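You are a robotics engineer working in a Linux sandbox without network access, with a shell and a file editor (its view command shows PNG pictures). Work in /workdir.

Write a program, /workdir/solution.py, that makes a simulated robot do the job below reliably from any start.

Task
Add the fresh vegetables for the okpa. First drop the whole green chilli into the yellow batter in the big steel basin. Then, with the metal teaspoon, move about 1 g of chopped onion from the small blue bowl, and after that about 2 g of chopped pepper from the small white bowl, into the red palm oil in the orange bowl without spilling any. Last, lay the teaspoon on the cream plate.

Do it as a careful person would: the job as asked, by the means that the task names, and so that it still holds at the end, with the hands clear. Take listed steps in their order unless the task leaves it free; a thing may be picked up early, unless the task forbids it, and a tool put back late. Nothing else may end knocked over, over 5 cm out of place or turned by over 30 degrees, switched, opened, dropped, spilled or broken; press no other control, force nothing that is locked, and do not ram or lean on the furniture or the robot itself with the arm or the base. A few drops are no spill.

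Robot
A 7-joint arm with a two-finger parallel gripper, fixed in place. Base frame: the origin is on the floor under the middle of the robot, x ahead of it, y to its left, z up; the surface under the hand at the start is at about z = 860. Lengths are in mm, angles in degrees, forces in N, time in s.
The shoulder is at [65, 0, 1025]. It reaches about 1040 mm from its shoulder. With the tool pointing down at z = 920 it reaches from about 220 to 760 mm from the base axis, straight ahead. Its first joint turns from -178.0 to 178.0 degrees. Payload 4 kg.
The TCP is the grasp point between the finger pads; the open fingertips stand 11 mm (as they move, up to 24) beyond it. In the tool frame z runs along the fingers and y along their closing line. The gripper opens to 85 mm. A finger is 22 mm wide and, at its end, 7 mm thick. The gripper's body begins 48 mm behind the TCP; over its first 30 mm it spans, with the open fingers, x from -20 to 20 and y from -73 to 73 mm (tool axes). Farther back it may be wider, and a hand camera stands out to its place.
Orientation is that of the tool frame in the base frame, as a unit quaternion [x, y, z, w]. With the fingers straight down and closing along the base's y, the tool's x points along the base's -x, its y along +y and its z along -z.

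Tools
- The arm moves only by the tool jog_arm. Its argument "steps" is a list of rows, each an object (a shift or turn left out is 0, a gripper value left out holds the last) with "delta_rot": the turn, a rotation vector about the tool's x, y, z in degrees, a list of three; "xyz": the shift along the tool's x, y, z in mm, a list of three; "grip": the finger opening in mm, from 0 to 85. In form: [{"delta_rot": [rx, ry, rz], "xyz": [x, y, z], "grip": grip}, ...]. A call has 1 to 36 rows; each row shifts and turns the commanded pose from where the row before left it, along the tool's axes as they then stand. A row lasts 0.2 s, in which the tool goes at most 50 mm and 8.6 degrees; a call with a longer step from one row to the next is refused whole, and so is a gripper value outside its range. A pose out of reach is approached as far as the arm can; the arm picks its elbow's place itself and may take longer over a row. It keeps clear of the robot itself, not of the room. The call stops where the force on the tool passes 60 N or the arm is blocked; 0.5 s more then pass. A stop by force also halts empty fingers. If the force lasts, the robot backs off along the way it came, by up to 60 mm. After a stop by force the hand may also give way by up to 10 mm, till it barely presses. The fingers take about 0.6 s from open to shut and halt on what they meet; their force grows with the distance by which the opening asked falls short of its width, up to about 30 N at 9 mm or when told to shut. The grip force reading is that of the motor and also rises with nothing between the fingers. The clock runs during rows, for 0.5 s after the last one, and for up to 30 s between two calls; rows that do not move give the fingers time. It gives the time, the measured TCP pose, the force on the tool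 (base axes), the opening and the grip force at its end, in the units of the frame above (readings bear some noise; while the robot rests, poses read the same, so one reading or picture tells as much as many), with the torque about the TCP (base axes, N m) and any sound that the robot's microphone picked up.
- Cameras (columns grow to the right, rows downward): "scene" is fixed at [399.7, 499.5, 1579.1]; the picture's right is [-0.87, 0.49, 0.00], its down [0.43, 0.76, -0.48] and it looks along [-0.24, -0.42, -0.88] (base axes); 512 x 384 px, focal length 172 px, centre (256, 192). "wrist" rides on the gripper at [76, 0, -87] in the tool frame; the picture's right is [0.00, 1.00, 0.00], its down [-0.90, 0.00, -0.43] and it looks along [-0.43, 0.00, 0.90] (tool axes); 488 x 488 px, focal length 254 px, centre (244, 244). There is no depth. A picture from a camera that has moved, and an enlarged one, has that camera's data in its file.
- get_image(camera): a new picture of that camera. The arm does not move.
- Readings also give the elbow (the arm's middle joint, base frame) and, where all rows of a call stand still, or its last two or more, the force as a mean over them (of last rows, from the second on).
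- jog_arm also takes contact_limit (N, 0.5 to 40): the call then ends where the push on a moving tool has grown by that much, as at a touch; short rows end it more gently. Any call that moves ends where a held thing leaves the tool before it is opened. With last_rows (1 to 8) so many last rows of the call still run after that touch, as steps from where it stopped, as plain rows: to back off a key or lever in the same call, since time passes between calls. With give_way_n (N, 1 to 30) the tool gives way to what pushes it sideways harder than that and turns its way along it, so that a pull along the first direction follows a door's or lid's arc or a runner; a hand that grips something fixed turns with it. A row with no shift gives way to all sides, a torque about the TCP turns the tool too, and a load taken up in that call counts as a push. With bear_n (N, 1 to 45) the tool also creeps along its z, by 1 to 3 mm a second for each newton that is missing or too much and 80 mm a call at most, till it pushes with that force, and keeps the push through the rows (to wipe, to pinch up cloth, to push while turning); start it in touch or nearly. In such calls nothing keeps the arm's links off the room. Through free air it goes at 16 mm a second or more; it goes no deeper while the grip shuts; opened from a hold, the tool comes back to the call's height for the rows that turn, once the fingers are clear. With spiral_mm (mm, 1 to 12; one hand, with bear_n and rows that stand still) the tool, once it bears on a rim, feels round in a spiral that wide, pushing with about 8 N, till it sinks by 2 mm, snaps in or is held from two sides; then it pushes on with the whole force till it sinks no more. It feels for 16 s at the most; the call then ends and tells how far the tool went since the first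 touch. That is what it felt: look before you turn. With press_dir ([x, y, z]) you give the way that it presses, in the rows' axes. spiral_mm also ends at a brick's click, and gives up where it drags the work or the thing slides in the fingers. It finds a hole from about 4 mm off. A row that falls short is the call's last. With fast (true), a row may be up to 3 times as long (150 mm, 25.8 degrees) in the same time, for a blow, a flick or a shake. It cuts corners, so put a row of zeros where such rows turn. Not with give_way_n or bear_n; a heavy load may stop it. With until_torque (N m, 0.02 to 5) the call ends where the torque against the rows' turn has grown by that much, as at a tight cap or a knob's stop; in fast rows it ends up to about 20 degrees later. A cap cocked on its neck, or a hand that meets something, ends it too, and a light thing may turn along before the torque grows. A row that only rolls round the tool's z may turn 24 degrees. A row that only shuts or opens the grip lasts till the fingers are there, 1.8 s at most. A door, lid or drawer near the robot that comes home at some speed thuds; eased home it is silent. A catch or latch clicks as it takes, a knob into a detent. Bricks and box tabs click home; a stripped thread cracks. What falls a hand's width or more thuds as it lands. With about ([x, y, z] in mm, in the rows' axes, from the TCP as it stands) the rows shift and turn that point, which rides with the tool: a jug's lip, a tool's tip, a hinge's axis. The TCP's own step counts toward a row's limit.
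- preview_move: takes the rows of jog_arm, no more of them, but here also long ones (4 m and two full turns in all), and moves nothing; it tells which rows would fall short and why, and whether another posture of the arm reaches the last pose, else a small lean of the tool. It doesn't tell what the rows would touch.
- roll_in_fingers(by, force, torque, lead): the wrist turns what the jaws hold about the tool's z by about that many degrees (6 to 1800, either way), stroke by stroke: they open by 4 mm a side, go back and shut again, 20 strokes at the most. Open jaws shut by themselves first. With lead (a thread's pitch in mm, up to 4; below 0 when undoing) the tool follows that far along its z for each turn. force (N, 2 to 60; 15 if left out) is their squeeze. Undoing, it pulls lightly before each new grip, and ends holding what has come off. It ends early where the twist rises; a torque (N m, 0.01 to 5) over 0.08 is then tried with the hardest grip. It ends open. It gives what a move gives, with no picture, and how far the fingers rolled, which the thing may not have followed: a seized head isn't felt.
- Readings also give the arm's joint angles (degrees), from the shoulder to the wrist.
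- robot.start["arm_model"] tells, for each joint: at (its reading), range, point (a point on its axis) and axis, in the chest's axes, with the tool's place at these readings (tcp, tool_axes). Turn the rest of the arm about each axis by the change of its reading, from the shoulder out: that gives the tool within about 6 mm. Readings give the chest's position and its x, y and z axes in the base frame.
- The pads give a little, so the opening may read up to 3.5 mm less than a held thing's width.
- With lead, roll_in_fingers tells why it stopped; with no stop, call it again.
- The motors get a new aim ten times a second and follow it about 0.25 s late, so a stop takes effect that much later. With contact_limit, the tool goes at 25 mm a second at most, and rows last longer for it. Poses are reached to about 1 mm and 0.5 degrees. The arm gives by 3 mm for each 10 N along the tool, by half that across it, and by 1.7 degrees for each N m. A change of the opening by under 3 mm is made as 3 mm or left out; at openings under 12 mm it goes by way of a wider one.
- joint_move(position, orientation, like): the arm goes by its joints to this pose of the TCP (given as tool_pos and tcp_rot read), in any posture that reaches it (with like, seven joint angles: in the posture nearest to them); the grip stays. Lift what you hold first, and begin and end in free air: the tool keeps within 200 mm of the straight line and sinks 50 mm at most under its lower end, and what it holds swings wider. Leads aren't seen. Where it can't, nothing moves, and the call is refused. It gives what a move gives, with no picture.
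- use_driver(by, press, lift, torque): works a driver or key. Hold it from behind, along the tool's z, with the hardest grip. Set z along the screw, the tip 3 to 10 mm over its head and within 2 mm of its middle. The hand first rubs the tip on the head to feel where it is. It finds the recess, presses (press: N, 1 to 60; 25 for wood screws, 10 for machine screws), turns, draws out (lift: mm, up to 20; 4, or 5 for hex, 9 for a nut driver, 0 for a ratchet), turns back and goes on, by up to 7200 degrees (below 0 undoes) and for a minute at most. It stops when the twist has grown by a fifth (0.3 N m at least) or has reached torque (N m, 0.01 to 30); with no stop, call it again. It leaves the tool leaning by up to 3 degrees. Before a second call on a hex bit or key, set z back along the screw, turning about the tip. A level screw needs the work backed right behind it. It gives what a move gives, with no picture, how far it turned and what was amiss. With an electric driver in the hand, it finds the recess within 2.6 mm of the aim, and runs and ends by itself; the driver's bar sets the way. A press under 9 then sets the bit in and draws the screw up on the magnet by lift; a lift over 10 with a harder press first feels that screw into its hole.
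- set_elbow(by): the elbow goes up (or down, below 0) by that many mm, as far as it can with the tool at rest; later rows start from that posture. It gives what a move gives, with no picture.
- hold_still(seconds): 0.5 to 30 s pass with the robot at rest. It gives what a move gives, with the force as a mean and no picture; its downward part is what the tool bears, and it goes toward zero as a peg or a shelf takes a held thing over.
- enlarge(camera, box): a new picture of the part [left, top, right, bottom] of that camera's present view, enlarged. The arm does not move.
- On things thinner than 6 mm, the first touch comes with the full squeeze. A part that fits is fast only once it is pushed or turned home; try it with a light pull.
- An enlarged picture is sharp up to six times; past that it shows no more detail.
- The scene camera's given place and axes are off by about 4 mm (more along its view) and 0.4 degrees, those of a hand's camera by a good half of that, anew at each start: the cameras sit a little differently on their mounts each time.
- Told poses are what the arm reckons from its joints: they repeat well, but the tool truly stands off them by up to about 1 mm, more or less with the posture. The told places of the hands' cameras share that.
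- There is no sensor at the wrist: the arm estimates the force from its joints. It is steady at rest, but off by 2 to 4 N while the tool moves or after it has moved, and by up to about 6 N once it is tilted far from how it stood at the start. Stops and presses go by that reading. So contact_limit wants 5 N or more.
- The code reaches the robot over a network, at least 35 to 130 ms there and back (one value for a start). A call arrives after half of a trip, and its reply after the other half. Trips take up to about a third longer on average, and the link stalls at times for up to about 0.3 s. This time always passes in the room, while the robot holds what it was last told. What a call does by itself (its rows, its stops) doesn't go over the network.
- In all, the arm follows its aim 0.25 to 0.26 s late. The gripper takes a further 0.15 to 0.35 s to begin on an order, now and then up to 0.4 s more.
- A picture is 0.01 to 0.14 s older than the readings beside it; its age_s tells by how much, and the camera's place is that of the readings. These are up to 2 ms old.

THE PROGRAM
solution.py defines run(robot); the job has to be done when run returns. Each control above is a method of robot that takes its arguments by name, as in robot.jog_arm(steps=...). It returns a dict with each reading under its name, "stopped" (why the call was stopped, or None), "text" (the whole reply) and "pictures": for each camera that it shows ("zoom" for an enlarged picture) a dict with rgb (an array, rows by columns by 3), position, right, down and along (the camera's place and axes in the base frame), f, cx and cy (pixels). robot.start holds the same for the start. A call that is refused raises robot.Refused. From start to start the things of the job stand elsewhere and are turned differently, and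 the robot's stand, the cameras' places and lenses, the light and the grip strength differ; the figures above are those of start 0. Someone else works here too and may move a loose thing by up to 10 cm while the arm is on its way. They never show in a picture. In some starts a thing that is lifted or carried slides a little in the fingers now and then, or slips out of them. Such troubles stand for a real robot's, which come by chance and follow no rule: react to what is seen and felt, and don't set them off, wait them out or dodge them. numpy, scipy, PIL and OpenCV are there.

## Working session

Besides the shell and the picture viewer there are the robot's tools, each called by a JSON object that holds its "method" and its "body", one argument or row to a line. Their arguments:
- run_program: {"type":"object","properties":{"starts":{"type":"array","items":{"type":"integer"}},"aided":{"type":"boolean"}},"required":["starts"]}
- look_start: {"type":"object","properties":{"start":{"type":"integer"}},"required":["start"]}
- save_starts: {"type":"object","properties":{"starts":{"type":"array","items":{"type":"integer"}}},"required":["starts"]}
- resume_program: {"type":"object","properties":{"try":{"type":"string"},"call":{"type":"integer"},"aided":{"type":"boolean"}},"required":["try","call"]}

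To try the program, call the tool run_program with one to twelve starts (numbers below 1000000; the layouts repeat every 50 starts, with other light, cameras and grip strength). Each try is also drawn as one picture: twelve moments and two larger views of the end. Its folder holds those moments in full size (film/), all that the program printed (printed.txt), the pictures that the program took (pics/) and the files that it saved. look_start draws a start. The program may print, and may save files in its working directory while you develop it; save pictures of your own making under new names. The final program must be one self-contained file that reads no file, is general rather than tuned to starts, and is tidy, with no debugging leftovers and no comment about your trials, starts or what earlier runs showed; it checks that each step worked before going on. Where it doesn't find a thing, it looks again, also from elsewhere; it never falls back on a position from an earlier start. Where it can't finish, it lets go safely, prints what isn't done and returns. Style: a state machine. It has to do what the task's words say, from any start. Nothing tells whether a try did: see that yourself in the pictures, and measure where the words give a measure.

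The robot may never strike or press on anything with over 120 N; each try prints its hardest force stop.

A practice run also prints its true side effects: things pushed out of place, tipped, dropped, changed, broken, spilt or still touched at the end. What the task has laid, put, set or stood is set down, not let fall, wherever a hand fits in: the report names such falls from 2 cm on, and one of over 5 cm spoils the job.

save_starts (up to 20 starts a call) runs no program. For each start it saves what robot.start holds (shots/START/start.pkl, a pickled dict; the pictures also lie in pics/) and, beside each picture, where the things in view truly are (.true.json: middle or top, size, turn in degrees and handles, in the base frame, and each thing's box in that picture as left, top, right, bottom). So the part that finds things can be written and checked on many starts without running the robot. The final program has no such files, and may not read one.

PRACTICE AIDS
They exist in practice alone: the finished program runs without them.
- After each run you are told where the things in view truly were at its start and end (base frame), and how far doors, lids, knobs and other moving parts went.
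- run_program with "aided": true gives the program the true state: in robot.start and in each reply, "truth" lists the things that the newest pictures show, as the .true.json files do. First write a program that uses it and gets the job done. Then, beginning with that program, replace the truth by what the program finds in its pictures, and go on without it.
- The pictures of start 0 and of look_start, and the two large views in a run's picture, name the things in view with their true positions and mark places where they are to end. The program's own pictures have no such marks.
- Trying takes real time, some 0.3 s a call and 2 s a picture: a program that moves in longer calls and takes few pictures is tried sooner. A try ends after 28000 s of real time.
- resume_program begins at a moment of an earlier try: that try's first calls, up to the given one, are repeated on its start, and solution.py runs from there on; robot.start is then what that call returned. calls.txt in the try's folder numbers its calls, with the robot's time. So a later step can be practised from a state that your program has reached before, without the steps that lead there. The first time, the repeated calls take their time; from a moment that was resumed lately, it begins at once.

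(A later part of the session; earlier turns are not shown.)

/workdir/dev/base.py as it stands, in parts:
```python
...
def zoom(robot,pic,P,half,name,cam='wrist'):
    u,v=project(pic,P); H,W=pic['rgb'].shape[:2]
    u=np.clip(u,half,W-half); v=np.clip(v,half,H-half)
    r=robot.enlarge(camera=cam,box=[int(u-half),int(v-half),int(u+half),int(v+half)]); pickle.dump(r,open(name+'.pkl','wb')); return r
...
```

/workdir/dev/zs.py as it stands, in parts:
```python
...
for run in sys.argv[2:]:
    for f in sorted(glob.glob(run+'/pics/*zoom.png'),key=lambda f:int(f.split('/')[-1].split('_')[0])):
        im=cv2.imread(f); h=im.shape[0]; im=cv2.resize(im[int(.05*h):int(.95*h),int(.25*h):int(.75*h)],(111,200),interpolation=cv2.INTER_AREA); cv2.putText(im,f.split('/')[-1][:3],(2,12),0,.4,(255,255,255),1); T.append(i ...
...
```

{"method": "run_program", "body": {
  "starts": [45,46,47,48,49,190,454846,57678,463867,788191]
}}

```text
start 45: the program ran to its end; ended at 588 s after 400 calls; force stops 0; side effects: none; picture: runs/128_start45/film.png
truly, at the start (base frame, mm): chilli pepper middle [443.0, 635.0, 866.0], turned 114.0 degrees; steel basin middle [672.0, 491.0, 910.0], turned -45.0 degrees; teaspoon middle [448.0, 48.0, 867.0], turned -14.0 degrees; blue bowl middle [334.0, 451.0, 884.0], turned -168.0 degrees; orange bowl middle [594.0, 184.0, 893.0], turned -45.0 degrees; white bowl middle [381.0, 271.0, 884.0], turned 124.0 degrees; cream plate middle [690.0, -116.0, 879.0], turned -137.0 degrees
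truly, at the end (base frame, mm): steel basin middle [672.0, 491.0, 910.0], turned -45.0 degrees; teaspoon middle [690.0, -116.0, 878.0], turned -61.0 degrees; blue bowl middle [334.0, 451.0, 884.0], turned -168.0 degrees; orange bowl middle [594.0, 184.0, 893.0], turned -45.0 degrees; white bowl middle [381.0, 271.0, 884.0], turned 124.0 degrees; cream plate middle [690.0, -116.0, 879.0], turned -137.0 degrees; kettle lid middle [889.0, 167.0, 1004.0], turned 116.0 degrees; pink spoon middle [859.0, -265.0, 867.0], turned -45.0 degrees; aluminium kettle middle [871.0, 204.0, 986.0], turned 116.0 degrees
truly, parts that move: blender speed dial turns from 0 (shut) to 80 (open) degrees: 0 at the start, 0 to 0 on the way, 0 at the end
onion: about 1.01 g of 1 g in the oil
pepper: about 1.97 g of 2 g in the oil
Done.

start 46: the program ran to its end; ended at 932 s after 646 calls; force stops 0; side effects: none; picture: runs/128_start46/film.png
truly, at the start (base frame, mm): chilli pepper middle [756.0, 130.0, 866.0], turned -161.0 degrees; steel basin middle [772.0, -79.0, 910.0], turned -90.0 degrees; teaspoon middle [298.0, -317.0, 867.0], turned 45.0 degrees; blue bowl middle [469.0, 127.0, 884.0], turned 9.0 degrees; orange bowl middle [500.0, -240.0, 893.0], turned -90.0 degrees; white bowl middle [281.0, -78.0, 884.0], turned 83.0 degrees; cream plate middle [366.0, -523.0, 879.0], turned -160.0 degrees
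truly, at the end (base frame, mm): steel basin middle [772.0, -79.0, 910.0], turned -90.0 degrees; teaspoon middle [363.0, -526.0, 876.0], turned 63.0 degrees; blue bowl middle [469.0, 127.0, 884.0], turned 9.0 degrees; orange bowl middle [500.0, -240.0, 893.0], turned -90.0 degrees; white bowl middle [283.0, -75.0, 884.0], turned 81.0 degrees; cream plate middle [365.0, -524.0, 879.0], turned -160.0 degrees; pink spoon middle [370.0, -745.0, 867.0], turned -90.0 degrees; kettle lid middle [697.0, -461.0, 1004.0], turned 71.0 degrees
truly, parts that move: left counter cupboard door turns from 0 (shut) to 108 (open) degrees: 0 at the start, 0 to 0 on the way, 0 at the end; top counter drawer slides from 0 (shut) to 475 (open) mm: 0 at the start, 0 to 0 on the way, 0 at the end; second counter drawer slides from 0 (shut) to 475 (open) mm: 0 at the start, 0 to 0 on the way, 0 at the end
PICK_SPOON: stopped in row 4: the held thing left the tool; the commanded pose is now the measured one
onion: about 1.01 g of 1 g in the oil
pepper: about 2.09 g of 2 g in the oil
Done.

start 47: the program ran to its end; ended at 124 s after 99 calls; force stops 0; side effects: none; picture: runs/128_start47/film.png
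truly, at the start (base frame, mm): chilli pepper middle [366.0, 628.0, 866.0], turned -155.0 degrees; steel basin middle [637.0, 526.0, 910.0], turned -45.0 degrees; teaspoon middle [288.0, 221.0, 867.0], turned 9.0 degrees; blue bowl middle [187.0, 339.0, 884.0], turned 29.0 degrees; orange bowl middle [559.0, 219.0, 893.0], turned -45.0 degrees; white bowl middle [459.0, 368.0, 884.0], turned 124.0 degrees; cream plate middle [641.0, -113.0, 879.0], turned 52.0 degrees
truly, at the end (base frame, mm): chilli pepper middle [384.0, 641.0, 866.0], turned 22.0 degrees; steel basin middle [637.0, 526.0, 910.0], turned -45.0 degrees; orange bowl middle [559.0, 219.0, 893.0], turned -45.0 degrees; white bowl middle [459.0, 368.0, 884.0], turned 124.0 degrees; cream plate middle [641.0, -113.0, 879.0], turned 52.0 degrees; small green bowl middle [311.0, 750.0, 878.0], turned -45.0 degrees; wrapped seasoning cube middle [240.0, 799.0, 865.0], turned -33.0 degrees; wrapped seasoning cube middle [266.0, 834.0, 865.0], turned 36.0 degrees; ladle middle [290.0, 926.0, 904.0], turned -37.0 degrees; wrapped seasoning cube middle [233.0, 834.0, 865.0], turned 5.0 degrees; chilli pepper middle [439.0, 920.0, 866.0], turned -23.0 degrees; wooden stirring stick middle [0.0, 608.0, 866.0], turned -45.0 degrees; chilli pepper middle [482.0, 1007.0, 867.0], turned -14.0 degrees; onion middle [396.0, 1047.0, 899.0], turned 65.0 degrees
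DROP_CHILLI: the chilli is not over the batter
DROP_CHILLI: the chilli is not over the batter
DROP_CHILLI: the chilli is not over the batter
DROP_CHILLI: the chilli is not over the batter
DROP_CHILLI: the chilli is not over the batter
DROP_CHILLI: the chilli is not over the batter
DROP_CHILLI: the chilli is not over the batter
DROP_CHILLI: the chilli is not over the batter
onion: about 0.00 g of 1 g in the oil
pepper: about 0.00 g of 2 g in the oil
Not done: the chilli is not in the batter; the onion is not all in the oil; the pepper is not all in the oil; the teaspoon was not seen on the plate

start 48: the program ran to its end; ended at 774 s after 570 calls; force stops 0; side effects: none; picture: runs/128_start48/film.png
truly, at the start (base frame, mm): chilli pepper middle [456.0, 255.0, 866.0], turned 95.0 degrees; steel basin middle [772.0, -78.0, 910.0], turned -90.0 degrees; teaspoon middle [300.0, 87.0, 867.0], turned 103.0 degrees; blue bowl middle [569.0, 282.0, 884.0], turned -73.0 degrees; orange bowl middle [500.0, -240.0, 893.0], turned -90.0 degrees; white bowl middle [295.0, -119.0, 884.0], turned -57.0 degrees; cream plate middle [365.0, -487.0, 879.0], turned 174.0 degrees; kettle lid middle [697.0, -461.0, 1004.0], turned 71.0 degrees; aluminium kettle middle [710.0, -422.0, 986.0], turned 71.0 degrees
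truly, at the end (base frame, mm): steel basin middle [772.0, -78.0, 910.0], turned -90.0 degrees; teaspoon middle [365.0, -489.0, 876.0], turned 85.0 degrees; blue bowl middle [569.0, 282.0, 884.0], turned -73.0 degrees; orange bowl middle [500.0, -240.0, 893.0], turned -90.0 degrees; white bowl middle [296.0, -119.0, 884.0], turned -57.0 degrees; cream plate middle [365.0, -487.0, 879.0], turned 174.0 degrees; pink spoon middle [370.0, -745.0, 867.0], turned -90.0 degrees; kettle lid middle [697.0, -461.0, 1004.0], turned 71.0 degrees
truly, parts that move: top counter drawer slides from 0 (shut) to 475 (open) mm: 0 at the start, 0 to 0 on the way, 0 at the end; second counter drawer slides from 0 (shut) to 475 (open) mm: 0 at the start, 0 to 0 on the way, 0 at the end
PICK_SPOON: stopped in row 6: the held thing left the tool; the commanded pose is now the measured one
PICK_SPOON: stopped in row 6: the held thing left the tool; the commanded pose is now the measured one
onion: about 1.01 g of 1 g in the oil
pepper: about 1.97 g of 2 g in the oil
Done.

start 49: the program ran to its end; ended at 1076 s after 794 calls; force stops 0; side effects: none; picture: runs/128_start49/film.png
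truly, at the start (base frame, mm): chilli pepper middle [197.0, 649.0, 866.0], turned 55.0 degrees; steel basin middle [605.0, 620.0, 910.0], turned -129.0 degrees; teaspoon middle [279.0, 249.0, 867.0], turned 26.0 degrees; blue bowl middle [284.0, 513.0, 884.0], turned -82.0 degrees; orange bowl middle [515.0, 102.0, 893.0], turned -147.0 degrees; white bowl middle [467.0, 406.0, 884.0], turned -47.0 degrees; cream plate middle [710.0, -52.0, 879.0], turned -133.0 degrees; wooden stirring stick middle [0.0, 608.0, 866.0], turned -45.0 degrees
truly, at the end (base frame, mm): steel basin middle [605.0, 620.0, 910.0], turned -129.0 degrees; teaspoon middle [710.0, -52.0, 878.0], turned -54.0 degrees; blue bowl middle [286.0, 512.0, 884.0], turned -81.0 degrees; orange bowl middle [515.0, 102.0, 893.0], turned -147.0 degrees; white bowl middle [467.0, 406.0, 884.0], turned -47.0 degrees; cream plate middle [710.0, -52.0, 879.0], turned -133.0 degrees; kettle lid middle [854.0, 203.0, 1004.0], turned 116.0 degrees; aluminium kettle middle [836.0, 239.0, 986.0], turned 116.0 degrees; pink spoon middle [824.0, -230.0, 867.0], turned -45.0 degrees
truly, parts that move: top counter drawer slides from 0 (shut) to 475 (open) mm: 0 at the start, 0 to 0 on the way, 0 at the end
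PICK_SPOON: the teaspoon is no longer under the fingers
SET_DOWN: stopped in row 1: the held thing left the tool; the commanded pose is now the measured one
PICK_SPOON: stopped in row 4: the held thing left the tool; the commanded pose is now the measured one
PICK_SPOON: stopped in row 4: the held thing left the tool; the commanded pose is now the measured one
onion: about 1.01 g of 1 g in the oil
pepper: about 2.09 g of 2 g in the oil
Done.

start 190: the program ran to its end; ended at 905 s after 634 calls; force stops 0; side effects: none; picture: runs/128_start190/film.png
truly, at the start (base frame, mm): chilli pepper middle [504.0, 698.0, 866.0], turned 158.0 degrees; steel basin middle [672.0, 561.0, 910.0], turned -45.0 degrees; teaspoon middle [305.0, 252.0, 867.0], turned 99.0 degrees; blue bowl middle [344.0, 542.0, 884.0], turned 171.0 degrees; orange bowl middle [594.0, 255.0, 893.0], turned -45.0 degrees; white bowl middle [462.0, 356.0, 884.0], turned 135.0 degrees; cream plate middle [668.0, -64.0, 879.0], turned 58.0 degrees
truly, at the end (base frame, mm): steel basin middle [672.0, 561.0, 910.0], turned -45.0 degrees; teaspoon middle [667.0, -63.0, 876.0], turned -55.0 degrees; blue bowl middle [346.0, 542.0, 884.0], turned 170.0 degrees; orange bowl middle [594.0, 255.0, 893.0], turned -45.0 degrees; white bowl middle [462.0, 356.0, 884.0], turned 135.0 degrees; cream plate middle [667.0, -63.0, 879.0], turned 58.0 degrees; kettle lid middle [890.0, 238.0, 1004.0], turned 116.0 degrees; pink spoon middle [859.0, -195.0, 867.0], turned -45.0 degrees; aluminium kettle middle [872.0, 275.0, 986.0], turned 116.0 degrees
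PICK_SPOON: stopped in row 5: the held thing left the tool; the commanded pose is now the measured one
PICK_SPOON: the teaspoon is no longer under the fingers
onion: about 1.01 g of 1 g in the oil
pepper: about 2.09 g of 2 g in the oil
Done.

start 454846: the program ran to its end; ended at 598 s after 424 calls; force stops 0; side effects: spilled 1 ml, and the words allow no drop; picture: runs/128_start454846/film.png
truly, at the start (base frame, mm): chilli pepper middle [756.0, 130.0, 866.0], turned -161.0 degrees; steel basin middle [772.0, -79.0, 910.0], turned -90.0 degrees; teaspoon middle [298.0, -317.0, 867.0], turned 45.0 degrees; blue bowl middle [469.0, 127.0, 884.0], turned 9.0 degrees; orange bowl middle [500.0, -240.0, 893.0], turned -90.0 degrees; white bowl middle [281.0, -78.0, 884.0], turned 83.0 degrees; cream plate middle [366.0, -523.0, 879.0], turned -160.0 degrees
truly, at the end (base frame, mm): steel basin middle [772.0, -79.0, 910.0], turned -90.0 degrees; teaspoon middle [366.0, -525.0, 877.0], turned -120.0 degrees; blue bowl middle [469.0, 127.0, 884.0], turned 9.0 degrees; orange bowl middle [500.0, -240.0, 893.0], turned -90.0 degrees; white bowl middle [281.0, -78.0, 884.0], turned 83.0 degrees; cream plate middle [366.0, -523.0, 879.0], turned -160.0 degrees; kettle lid middle [697.0, -461.0, 1004.0], turned 71.0 degrees; aluminium kettle middle [710.0, -422.0, 986.0], turned 71.0 degrees; pink spoon middle [370.0, -745.0, 867.0], turned -90.0 degrees
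truly, parts that move: top counter drawer slides from 0 (shut) to 475 (open) mm: 0 at the start, 0 to 0 on the way, 0 at the end; left counter cupboard door turns from 0 (shut) to 108 (open) degrees: 0 at the start, 0 to 0 on the way, 0 at the end; second counter drawer slides from 0 (shut) to 475 (open) mm: 0 at the start, 0 to 0 on the way, 0 at the end
onion: about 1.01 g of 1 g in the oil
pepper: about 2.09 g of 2 g in the oil
Done.

start 57678: the program ran to its end; ended at 391 s after 294 calls; force stops 0; side effects: none; picture: runs/128_start57678/film.png
truly, at the start (base frame, mm): chilli pepper middle [243.0, 585.0, 866.0], turned 135.0 degrees; steel basin middle [674.0, 632.0, 910.0], turned -127.0 degrees; teaspoon middle [387.0, 180.0, 867.0], turned -73.0 degrees; blue bowl middle [247.0, 423.0, 884.0], turned -124.0 degrees; orange bowl middle [594.0, 255.0, 893.0], turned -45.0 degrees; white bowl middle [450.0, 364.0, 884.0], turned -126.0 degrees; cream plate middle [663.0, -46.0, 879.0], turned 88.0 degrees
truly, at the end (base frame, mm): steel basin middle [674.0, 632.0, 910.0], turned -127.0 degrees; teaspoon middle [662.0, -45.0, 877.0], turned -54.0 degrees; blue bowl middle [248.0, 422.0, 884.0], turned -124.0 degrees; orange bowl middle [594.0, 255.0, 893.0], turned -45.0 degrees; white bowl middle [450.0, 364.0, 884.0], turned -126.0 degrees; cream plate middle [662.0, -45.0, 879.0], turned 88.0 degrees; kettle lid middle [889.0, 238.0, 1004.0], turned 116.0 degrees; pink spoon middle [859.0, -194.0, 867.0], turned -45.0 degrees; aluminium kettle middle [871.0, 275.0, 986.0], turned 116.0 degrees
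truly, parts that move: top counter drawer slides from 0 (shut) to 475 (open) mm: 0 at the start, 0 to 0 on the way, 0 at the end
PICK_SPOON: the teaspoon is no longer under the fingers
onion: about 1.01 g of 1 g in the oil
pepper: about 2.09 g of 2 g in the oil
Done.

start 463867: the program ran to its end; ended at 637 s after 424 calls; force stops 0; side effects: none; picture: runs/128_start463867/film.png
truly, at the start (base frame, mm): chilli pepper middle [533.0, -212.0, 866.0], turned -69.0 degrees; steel basin middle [707.0, -607.0, 910.0], turned -129.0 degrees; teaspoon middle [90.0, -433.0, 867.0], turned 121.0 degrees; blue bowl middle [260.0, -223.0, 884.0], turned 123.0 degrees; orange bowl middle [219.0, -559.0, 893.0], turned -135.0 degrees; white bowl middle [344.0, -396.0, 884.0], turned -136.0 degrees; cream plate middle [14.0, -622.0, 879.0], turned -135.0 degrees
truly, at the end (base frame, mm): steel basin middle [707.0, -607.0, 910.0], turned -129.0 degrees; teaspoon middle [15.0, -621.0, 876.0], turned -156.0 degrees; blue bowl middle [261.0, -223.0, 884.0], turned 123.0 degrees; orange bowl middle [219.0, -559.0, 893.0], turned -135.0 degrees; white bowl middle [344.0, -396.0, 884.0], turned -136.0 degrees; cream plate middle [15.0, -622.0, 879.0], turned -135.0 degrees; kettle lid middle [202.0, -854.0, 1004.0], turned 26.0 degrees; aluminium kettle middle [239.0, -836.0, 986.0], turned 26.0 degrees
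truly, parts that move: blender speed dial turns from 0 (shut) to 80 (open) degrees: 0 at the start, 0 to 0 on the way, 0 at the end
onion: about 1.01 g of 1 g in the oil
pepper: about 1.97 g of 2 g in the oil
Done.

start 788191: the program ran to its end; ended at 1352 s after 1034 calls; force stops 0; side effects: none; picture: runs/128_start788191/film.png
truly, at the start (base frame, mm): chilli pepper middle [375.0, 247.0, 866.0], turned -48.0 degrees; steel basin middle [805.0, 132.0, 910.0], turned 91.0 degrees; teaspoon middle [262.0, -169.0, 867.0], turned 128.0 degrees; blue bowl middle [300.0, 111.0, 884.0], turned 136.0 degrees; orange bowl middle [450.0, -140.0, 893.0], turned -90.0 degrees; white bowl middle [538.0, 52.0, 884.0], turned -62.0 degrees; cream plate middle [335.0, -382.0, 879.0], turned -2.0 degrees; wooden stirring stick middle [330.0, 530.0, 866.0], turned -90.0 degrees; small green bowl middle [650.0, 410.0, 878.0], turned -90.0 degrees
truly, at the end (base frame, mm): steel basin middle [805.0, 132.0, 910.0], turned 91.0 degrees; teaspoon middle [335.0, -380.0, 876.0], turned -92.0 degrees; blue bowl middle [300.0, 111.0, 884.0], turned 136.0 degrees; orange bowl middle [450.0, -140.0, 893.0], turned -90.0 degrees; white bowl middle [538.0, 51.0, 884.0], turned -62.0 degrees; cream plate middle [335.0, -380.0, 879.0], turned -2.0 degrees; kettle lid middle [647.0, -361.0, 1004.0], turned 71.0 degrees; aluminium kettle middle [660.0, -322.0, 986.0], turned 71.0 degrees; pink spoon middle [320.0, -645.0, 867.0], turned -90.0 degrees
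truly, parts that move: blender speed dial turns from 0 (shut) to 80 (open) degrees: 0 at the start, 0 to 0 on the way, 0 at the end; blender rotor turns from 0 (shut) to 360 (open) degrees: 0 at the start, 0 to 0 on the way, 0 at the end
PICK_SPOON: stopped in row 5: the held thing left the tool; the commanded pose is now the measured one
POUR: the arm fell short of its aim
PICK_SPOON: stopped in row 7: the held thing left the tool; the commanded pose is now the measured one
POUR: the arm fell short of its aim
PICK_SPOON: stopped in row 7: the held thing left the tool; the commanded pose is now the measured one
PICK_SPOON: stopped in row 6: the held thing left the tool; the commanded pose is now the measured one
onion: about 1.01 g of 1 g in the oil
pepper: about 2.09 g of 2 g in the oil
Done.
```

```bash
cd /workdir; ls runs/128_start47/pics | grep png | tr '\n' ' '; python - <<'E'
import cv2,glob,numpy as np
fs=sorted(glob.glob('/workdir/runs/128_start47/pics/*wrist.png'),key=lambda f:int(f.split('/')[-1].split('_')[0]))
T=[cv2.imread(f) for f in fs[5:9]]
cv2.imwrite('/workdir/dev/m.png',np.hstack(T))
for t in T[1:]:
    h=cv2.cvtColor(t,cv2.COLOR_BGR2HSV_FULL)[200:240,224:264].reshape(-1,3); print(np.median(h,0)*(360/256,1/255,1/255))
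E
sed -n 1,75p src/c_vision.py; ls runs/128_start454846/pics | grep png | tr '\n' ' '
```

```text
000_scene.png 000_wrist.png 001_scene.png 007_wrist.png 008_zoom.png 011_wrist.png 012_zoom.png 015_wrist.png 016_zoom.png 020_wrist.png 021_zoom.png 022_scene.png 027_zoom.png 032_wrist.png 039_wrist.png 042_wrist.png 047_wrist.png 050_wrist.png 055_wrist.png 058_wrist.png 063_wrist.png 066_wrist.png 071_wrist.png 074_wrist.png 079_wrist.png 082_wrist.png 087_wrist.png 091_wrist.png 095_wrist.png 099_wrist.png [68.90625     0.40392157  0.97254902]
[63.28125     0.48235294  0.99215686]
[68.90625     0.40784314  0.95294118]


# ---------------------------------------------------------------- seeing

CAMERA = np.array([76.0, 0, -87])
Mount = namedtuple("Mount", "place axes")


def edge_tensor(rgb):
    """Each pixel's edge direction as a vector at twice its angle, of length 1 if it is clear."""
    image = cv2.GaussianBlur(np.sqrt(rgb.astype(np.float32) + 6), (0, 0), 0.8)
    image -= 0.5 * cv2.GaussianBlur(image, (0, 0), 4)
    gx, gy = (cv2.Sobel(image, -1, *order) / 8 for order in ((1, 0), (0, 1)))
    xx, yy, xy = (gx * gx).mean(-1), (gy * gy).mean(-1), (gx * gy).mean(-1)
    weight = np.sqrt((xx + yy) / (xx + yy + 0.03)) / (xx + yy + 0.003)
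    return np.dstack([yy - xx, -2 * xy]) * weight[..., None]


class View:
    """A picture with its camera's geometry. That of the wrist camera follows from the tool's
    pose and the camera's mount, and the hand hides the foot of its picture."""

    def __init__(self, picture, pose=None, mount=None):
        self.rgb = np.ascontiguousarray(picture["rgb"])
        self.f = picture["f"]
        self.centre = np.array([picture["cx"], picture["cy"]])
        self.size = np.array(self.rgb.shape[1::-1], float)
        self.pose = pose
        if pose is None:
            self.eye = np.array(picture["position"], float)
            self.axes = np.array([picture[key] for key in ("right", "down", "along")], float)
        else:
            self.eye, self.axes = pose.point(mount.place), mount.axes @ pose.axes.T
            self.size[1] = min(self.size[1], self.centre[1] + 0.1 * self.f)
        smooth = cv2.GaussianBlur(self.rgb.astype(np.float32), (0, 0), 0.7)
        self.hsv = cv2.cvtColor(smooth, cv2.COLOR_RGB2HSV)
        self.tensors = {}

    def pixels(self, points):
        local = (points - self.eye) @ self.axes.T
        return self.centre + self.f * local[..., :2] / np.maximum(local[..., 2:], 1e-3)

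    def rays(self, pixels):
        rays = np.c_[pixels - self.centre, np.full(len(pixels), self.f)] @ self.axes
        return rays / np.linalg.norm(rays, axis=1, keepdims=True)

    def sees(self, points):
        pixels = self.pixels(points)
        return np.all((pixels > 1) & (pixels < self.size - 1), -1)

    def hides(self, points, dishes):
        """Which of the points on the table lie behind the rim of a dish."""
        rise = (self.eye - points) / (self.eye - points)[:, 2:]
        return np.any([apart(points + top * rise, place) < rim
                       for dish, place in dishes.items() for rim, top in dish.wall[-1:]], 0)

    def scale(self, point):
        """Pixels to the mm at a point."""
        return self.f / np.linalg.norm(point - self.eye)

    def sample(self, image, points):
        grid = (self.pixels(points) - 0.5).astype(np.float32)
        return np.concatenate([cv2.remap(image, grid[i:i + 30000], None, cv2.INTER_LINEAR)
                               for i in range(0, len(grid), 30000)])

    def tinted(self, tint):
        hue, saturation, value = np.moveaxis(self.hsv, -1, 0)
        return (ramp(abs(wrap(hue - tint.hue)), 1.3 * tint.spread, 0.7 * tint.spread)
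                * ramp(saturation, tint.saturation - 0.07, tint.saturation + 0.07)
                * ramp(value, 15, 35))

    def edges(self, points, ways, blur):
        """How well an edge runs through each point along its way, from -1 to 1."""
        blur = max(0.7, round(blur, 1))
        if blur not in self.tensors:
000_scene.png 000_wrist.png 001_scene.png 007_wrist.png 008_zoom.png 011_wrist.png 012_zoom.png 016_wrist.png 017_zoom.png 020_wrist.png 021_zoom.png 022_scene.png 028_zoom.png 040_zoom.png 045_wrist.png 052_wrist.png 056_wrist.png 066_zoom.png 070_wrist.png 075_wrist.png 080_wrist.png 084_wrist.png 085_zoom.png 087_wrist.png 088_zoom.png 093_wrist.png 097_wrist.png 098_zoom.png 102_wrist.png 106_wrist.png 107_zoom.png 109_wrist.png 110_zoom.png 115_wrist.png 118_wrist.png 119_zoom.png 122_wrist.png 123_zoom.png 127_wrist.png 131_wrist.png 132_zoom.png 136_wrist.png 140_wrist.png 141_zoom.png 143_wrist.png 144_zoom.png 149_wrist.png 152_wrist.png 153_zoom.png 158_wrist.png 161_wrist.png 162_zoom.png 165_wrist.png 166_zoom.png 170_wrist.png 174_wrist.png 175_zoom.png 180_wrist.png 183_wrist.png 184_zoom.png 186_wrist.png 187_zoom.png 192_wrist.png 195_wrist.png 196_zoom.png 203_wrist.png 206_wrist.png 207_zoom.png 209_wrist.png 210_zoom.png 215_wrist.png 218_wrist.png 219_zoom.png 221_wrist.png 222_zoom.png 226_wrist.png 230_wrist.png 231_zoom.png 235_wrist.png 238_wrist.png 239_zoom.png 242_wrist.png 243_zoom.png 247_wrist.png 250_wrist.png 251_zoom.png 256_wrist.png 259_wrist.png 260_zoom.png 262_wrist.png 263_zoom.png 268_wrist.png 271_wrist.png 272_zoom.png 276_wrist.png 280_wrist.png 281_zoom.png 283_wrist.png 284_zoom.png 288_wrist.png 291_wrist.png 292_zoom.png 297_wrist.png 300_wrist.png 301_zoom.png 303_wrist.png 304_zoom.png 308_wrist.png 312_wrist.png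 313_zoom.png 315_wrist.png 316_zoom.png 320_wrist.png 323_wrist.png 324_zoom.png 329_wrist.png 332_wrist.png 333_zoom.png 335_wrist.png 336_zoom.png 340_wrist.png 343_wrist.png 344_zoom.png 349_wrist.png 352_wrist.png 353_zoom.png 355_wrist.png 356_zoom.png 360_wrist.png 364_wrist.png 365_zoom.png 369_wrist.png 372_wrist.png 373_zoom.png 375_wrist.png 376_zoom.png 380_wrist.png 384_wrist.png 385_zoom.png 389_wrist.png 392_wrist.png 393_zoom.png 395_wrist.png 396_zoom.png 400_wrist.png 403_wrist.png 404_zoom.png 407_wrist.png 408_zoom.png 412_wrist.png 415_wrist.png 416_zoom.png 420_wrist.png 423_wrist.png 424_zoom.png 426_wrist.png 428_zoom.png 432_wrist.png 435_wrist.png 436_zoom.png 440_wrist.png 443_wrist.png 444_zoom.png 446_wrist.png 447_zoom.png 452_wrist.png 455_wrist.png 456_zoom.png 460_wrist.png 467_zoom.png 
```

View /workdir/dev/m.png

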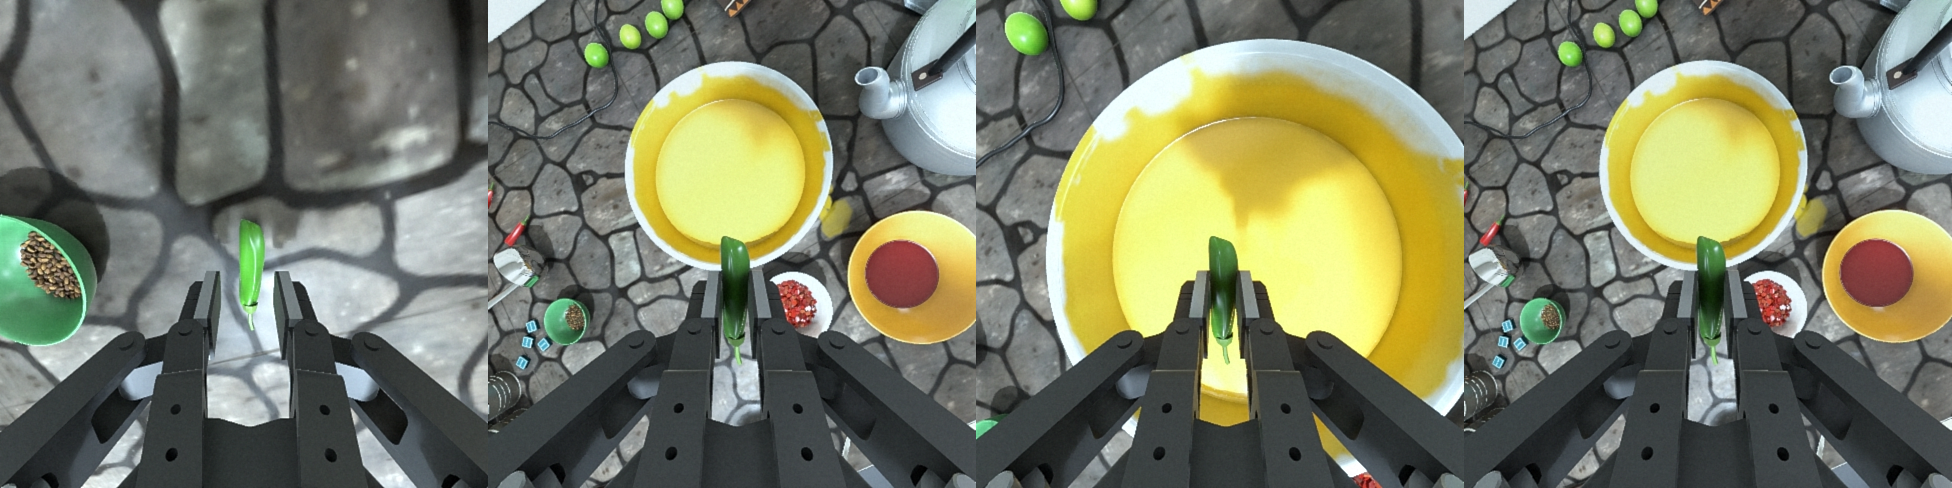

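View /workdir/runs/128_start454846/film.png

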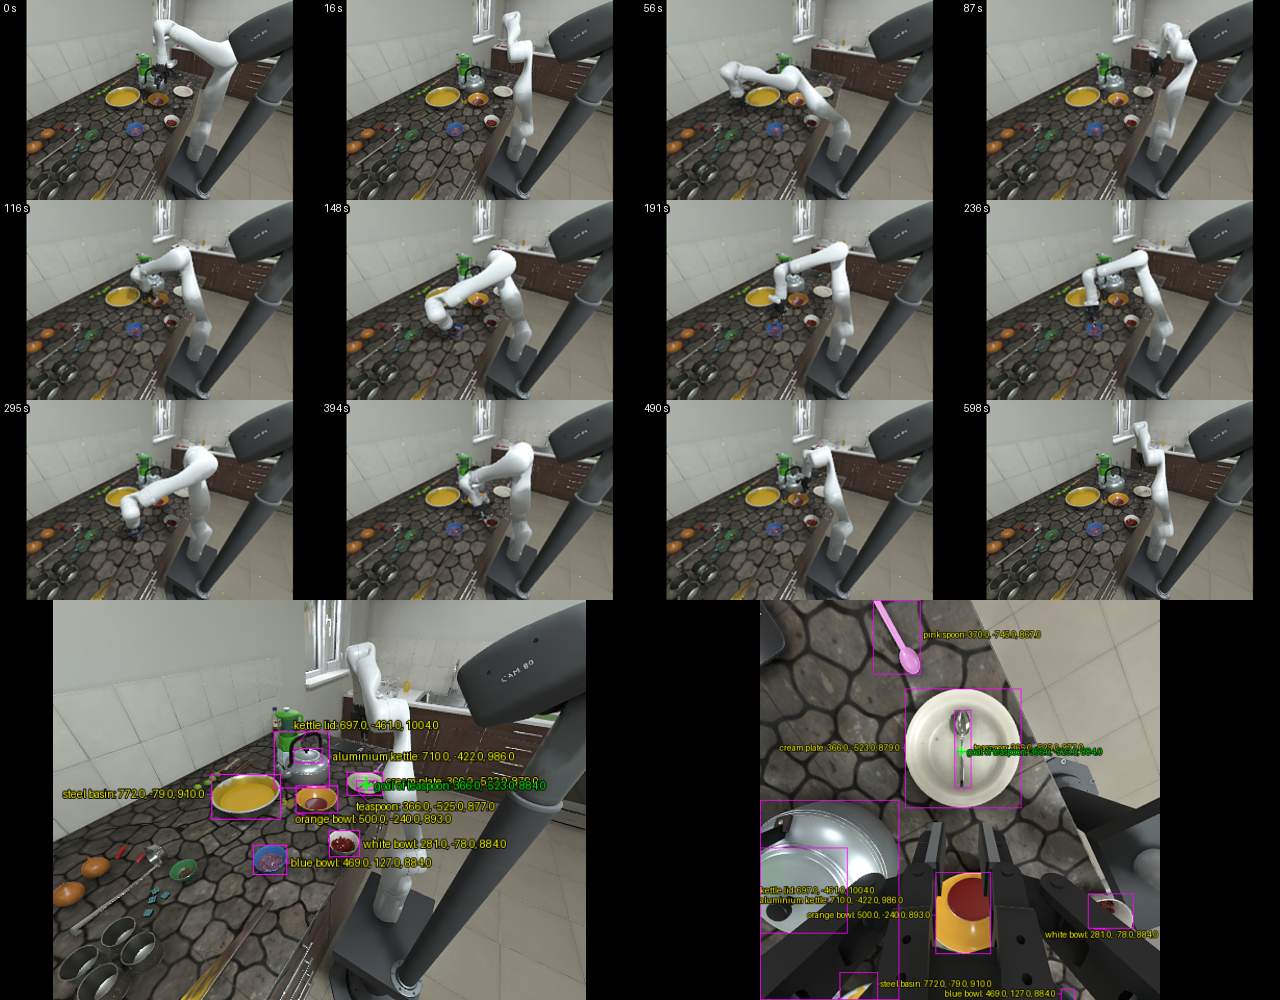

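```bash
cd /workdir; python - <<'E'
import cv2,glob,numpy as np,json
R='/workdir/runs/128_start454846/pics/'
fs=sorted(glob.glob(R+'*zoom.png'),key=lambda f:int(f.split('/')[-1].split('_')[0]))[7:-1]
T=[]
for f in fs:
    im=cv2.imread(f); h=im.shape[0]; t=cv2.resize(im[h//10:-h//10,h//5:-h//5],(135,180),interpolation=cv2.INTER_AREA)
    cv2.putText(t,f.split('/')[-1][:3],(2,14),0,.5,(0,255,255),1); T.append(t)
while len(T)%12: T.append(T[0]*0)
cv2.imwrite('/workdir/dev/m.png',np.vstack([np.hstack(T[i:i+12]) for i in range(0,len(T),12)]))
E
```

```text
(no output)
```

View /workdir/dev/m.png

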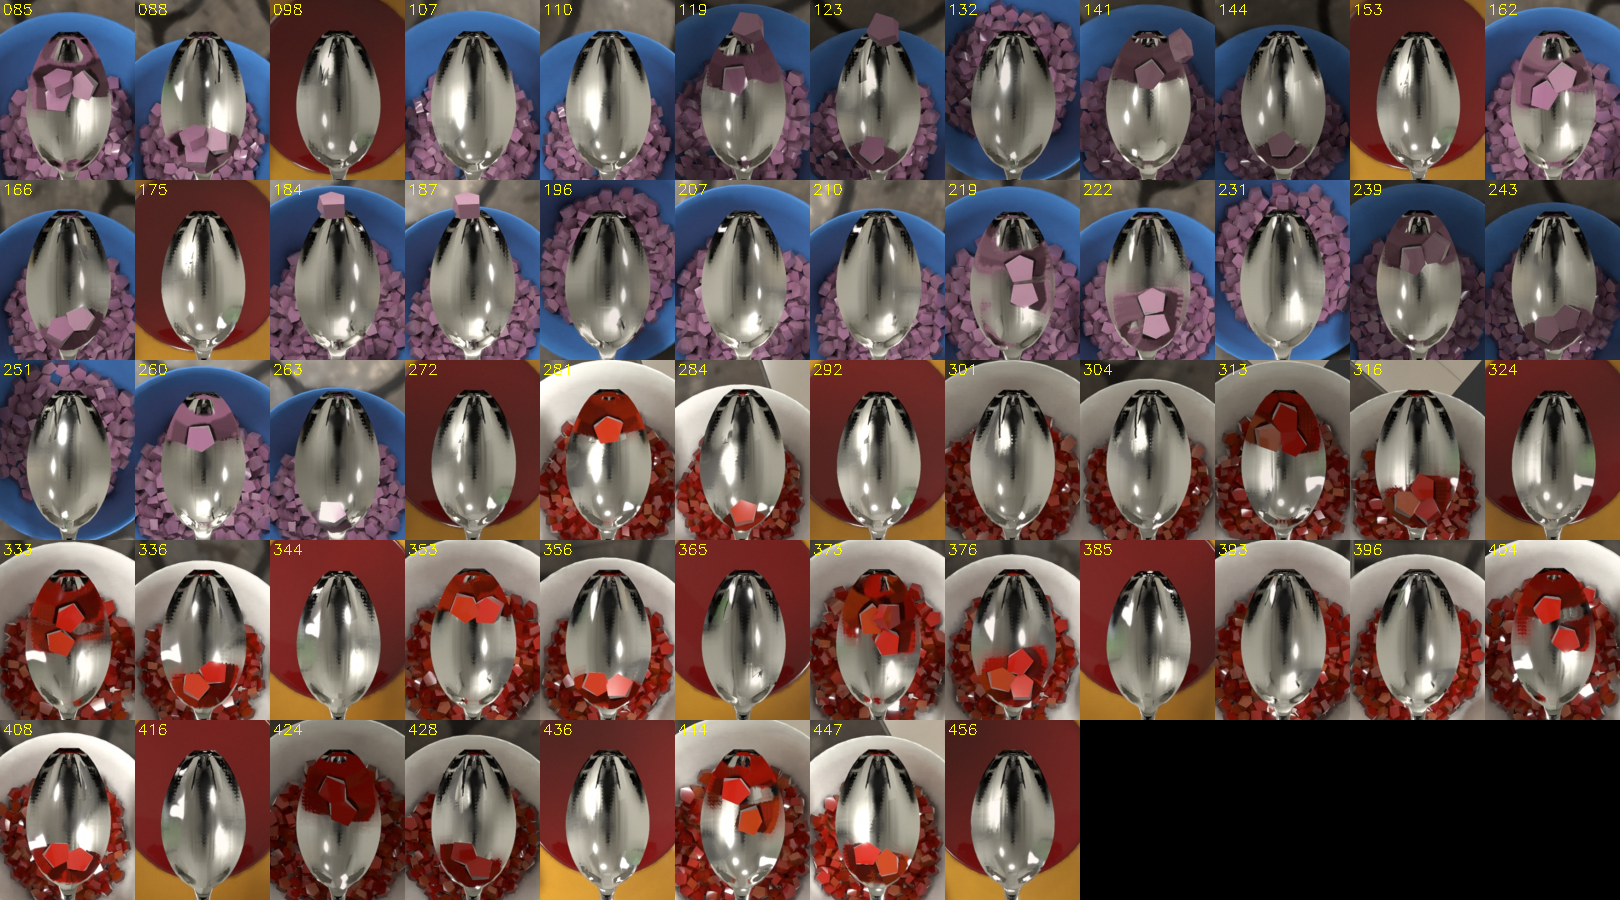

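```bash
cd /workdir; python - <<'E'
import cv2,glob,numpy as np,json
R='/workdir/runs/128_start454846/pics/'
T=[]
for n in (80,115,127,131,136,143,158,180,192,203,215,256):
    im=cv2.imread(R+'%03d_wrist.png'%n)[0:330,44:444]
    cv2.putText(im,str(n),(2,14),0,.5,(0,255,255),1); T.append(im)
cv2.imwrite('/workdir/dev/m.png',np.vstack([np.hstack(T[i:i+4]) for i in range(0,len(T),4)]))
E
grep -l -i "spill" runs/*/printed.txt | head; cat src/d_counter.py
```

```text
# ---------------------------------------------------------------- counting pieces

class PieceCounter:
    """Counts the chopped pieces on the spoon. They overlap and mirror in the steel, so a small
    convolutional net turns a plan of the spoon's hollow into a map of their density."""

    # Kernel size, channels in and out, and stride. Each kernel's weights end with its bias.
    LAYERS = ((5, 4, 12, 2), (3, 12, 20, 2), (3, 20, 20, 1), (3, 20, 20, 2), (3, 20, 20, 1),
              (3, 20, 16, 1), (1, 16, 1, 1))
    # Ellipses over the hollow, the tip and the neck: place along the spoon and half axes.
    PARTS = ((48, 25.5, 17.5), (70, 9.5, 13), (26, 6.5, 9))
    FRONT_ROWS = 6

    def __init__(self):
        numbers = np.frombuffer(base64.b85decode("".join(WEIGHTS.split())), np.int8)
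        ends = np.cumsum([(size * size * ins + 1) * outs for size, ins, outs, _ in self.LAYERS])
        self.weights = [step * part.reshape(-1, layer[2]) for step, part, layer
                        in zip(WEIGHT_STEPS, np.split(numbers, ends), self.LAYERS)]
        self.plan = lattice(np.arange(80.875, 21, -0.25), np.arange(19.875, -20, -0.25),
                            [SPOON_HOLLOW[2]]).reshape(240, 160, 3)
        along, across, _ = cv2.split(cv2.resize(self.plan, (80, 120)))
        self.mask = ramp(np.min([np.hypot((along - at) / a, across / b)
                                 for at, a, b in self.PARTS], 0), 1.06, 0.98)

    def density(self, plan):
        red, green, blue = cv2.split(np.log(plan.astype(np.float32) + 12))
        light = 0.6 * red + 0.2 * green + 0.2 * blue
        x = np.dstack([np.tanh(7 * (light - cv2.GaussianBlur(light, (0, 0), 2.5))),
                       1.5 * (light - np.average(light, weights=self.mask)),
                       1.5 * (red - green), 2 * (blue - green)]) * self.mask[..., None]
        for weights, (size, ins, outs, stride) in zip(self.weights, self.LAYERS):
            padded = np.pad(x, ((size // 2,), (size // 2,), (0,)))
            patches = sliding_window_view(padded, (size, size, ins))[::stride, ::stride]
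            y = patches.reshape(*patches.shape[:2], -1) @ weights[:-1] + weights[-1]
            y = np.maximum(y, 0) if outs > 1 else y
            x = x + y if (ins, stride) == (outs, 1) else y
        return x

    def count(self, view, hold):
        """How many pieces are on the spoon, and how many of them on its front."""
        smooth, maps = cv2.GaussianBlur(view.rgb, (0, 0), 0.6), []
        for shift, side in lattice((-1, 0, 1), (-1, 1)):
            local = self.plan * (1, side, 1) + (shift, shift, 0) - SPOON_HOLLOW
            points = view.pose.p + (hold.hollow + local @ hold.axes.T) @ view.pose.axes.T
            maps.append(self.density(cv2.resize(view.sample(smooth, points), (80, 120))))
        density = np.mean(maps, 0)
        return density.sum(), density[:self.FRONT_ROWS].sum()
```

View /workdir/dev/m.png

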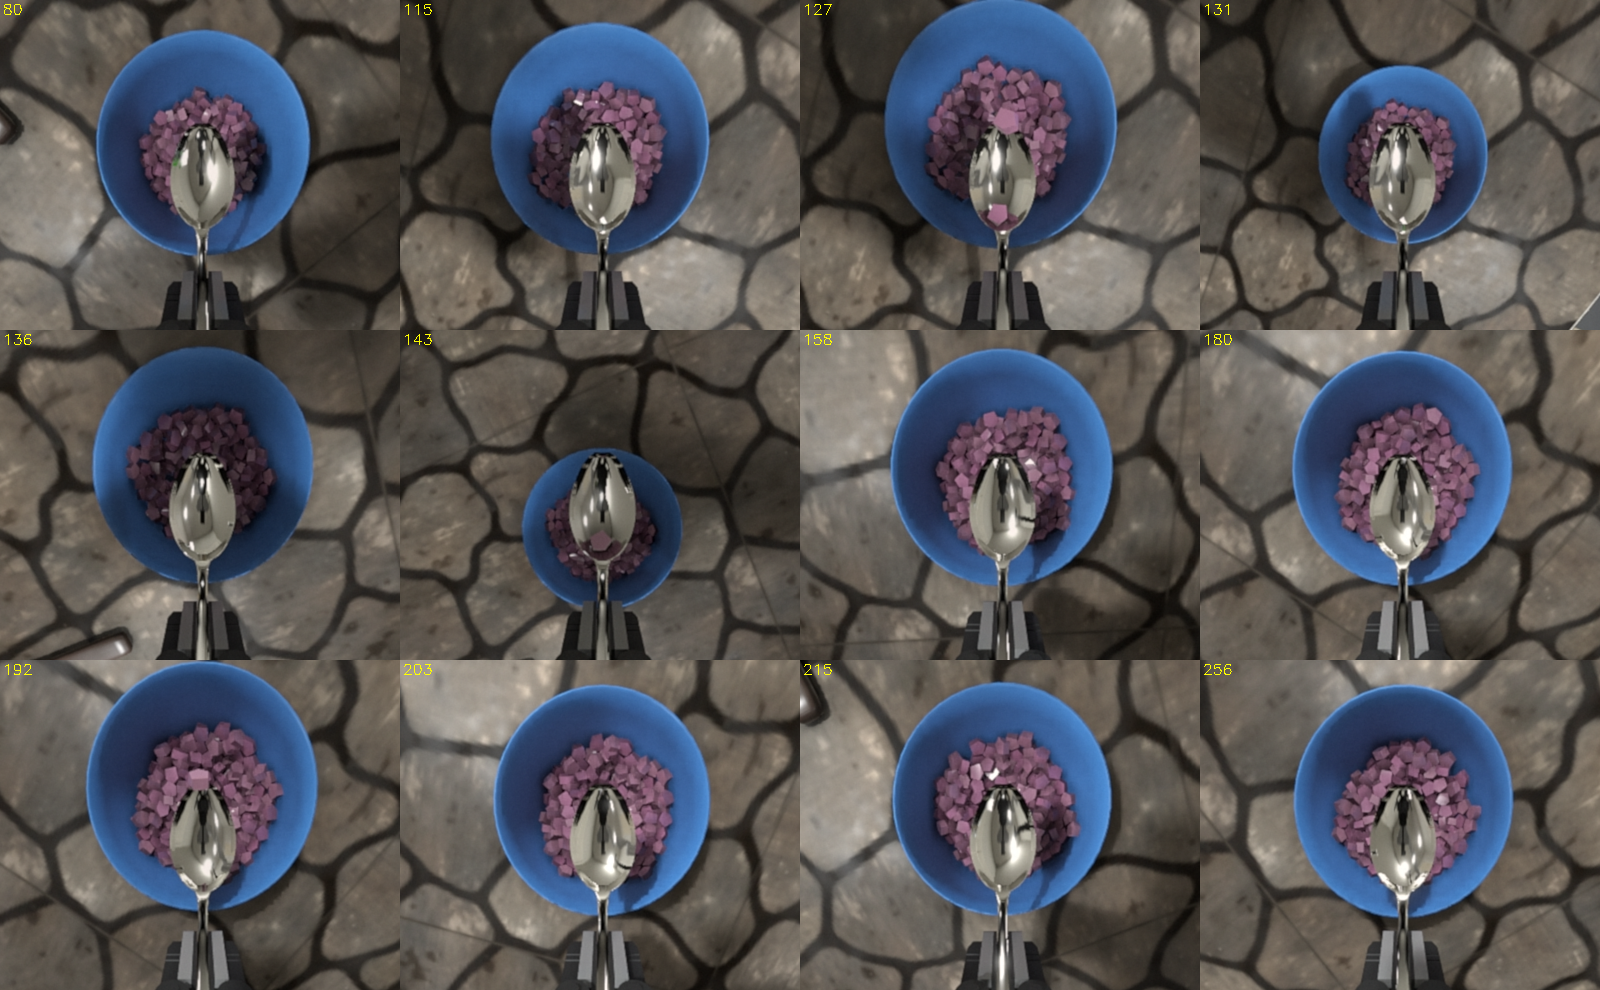

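```bash
cd /workdir; python - <<'E'
import cv2,glob,numpy as np,json
R='/workdir/runs/128_start454846/pics/'
T=[]
for n in (56,93,149,170,268,276,288,297,308,320,329,340,349,360,369,380,389,400,412,420,432,440,452,460):
    im=cv2.resize(cv2.imread(R+'%03d_wrist.png'%n)[0:400],(325,266),interpolation=cv2.INTER_AREA)
    cv2.putText(im,str(n),(2,14),0,.5,(0,255,255),1); T.append(im)
cv2.imwrite('/workdir/dev/m.png',np.vstack([np.hstack(T[i:i+6]) for i in range(0,len(T),6)]))
E
sed -n 1,3p runs/128_start454846/calls.txt; grep -n "" runs/128_start454846/calls.txt | awk '{print $4}' | sort | uniq -c
```

```text
1 0.2 s get_image
2 3.4 s jog_arm
3 4.6 s joint_move
     64 enlarge
    104 get_image
    204 jog_arm
      2 joint_move
     50 preview_move
```

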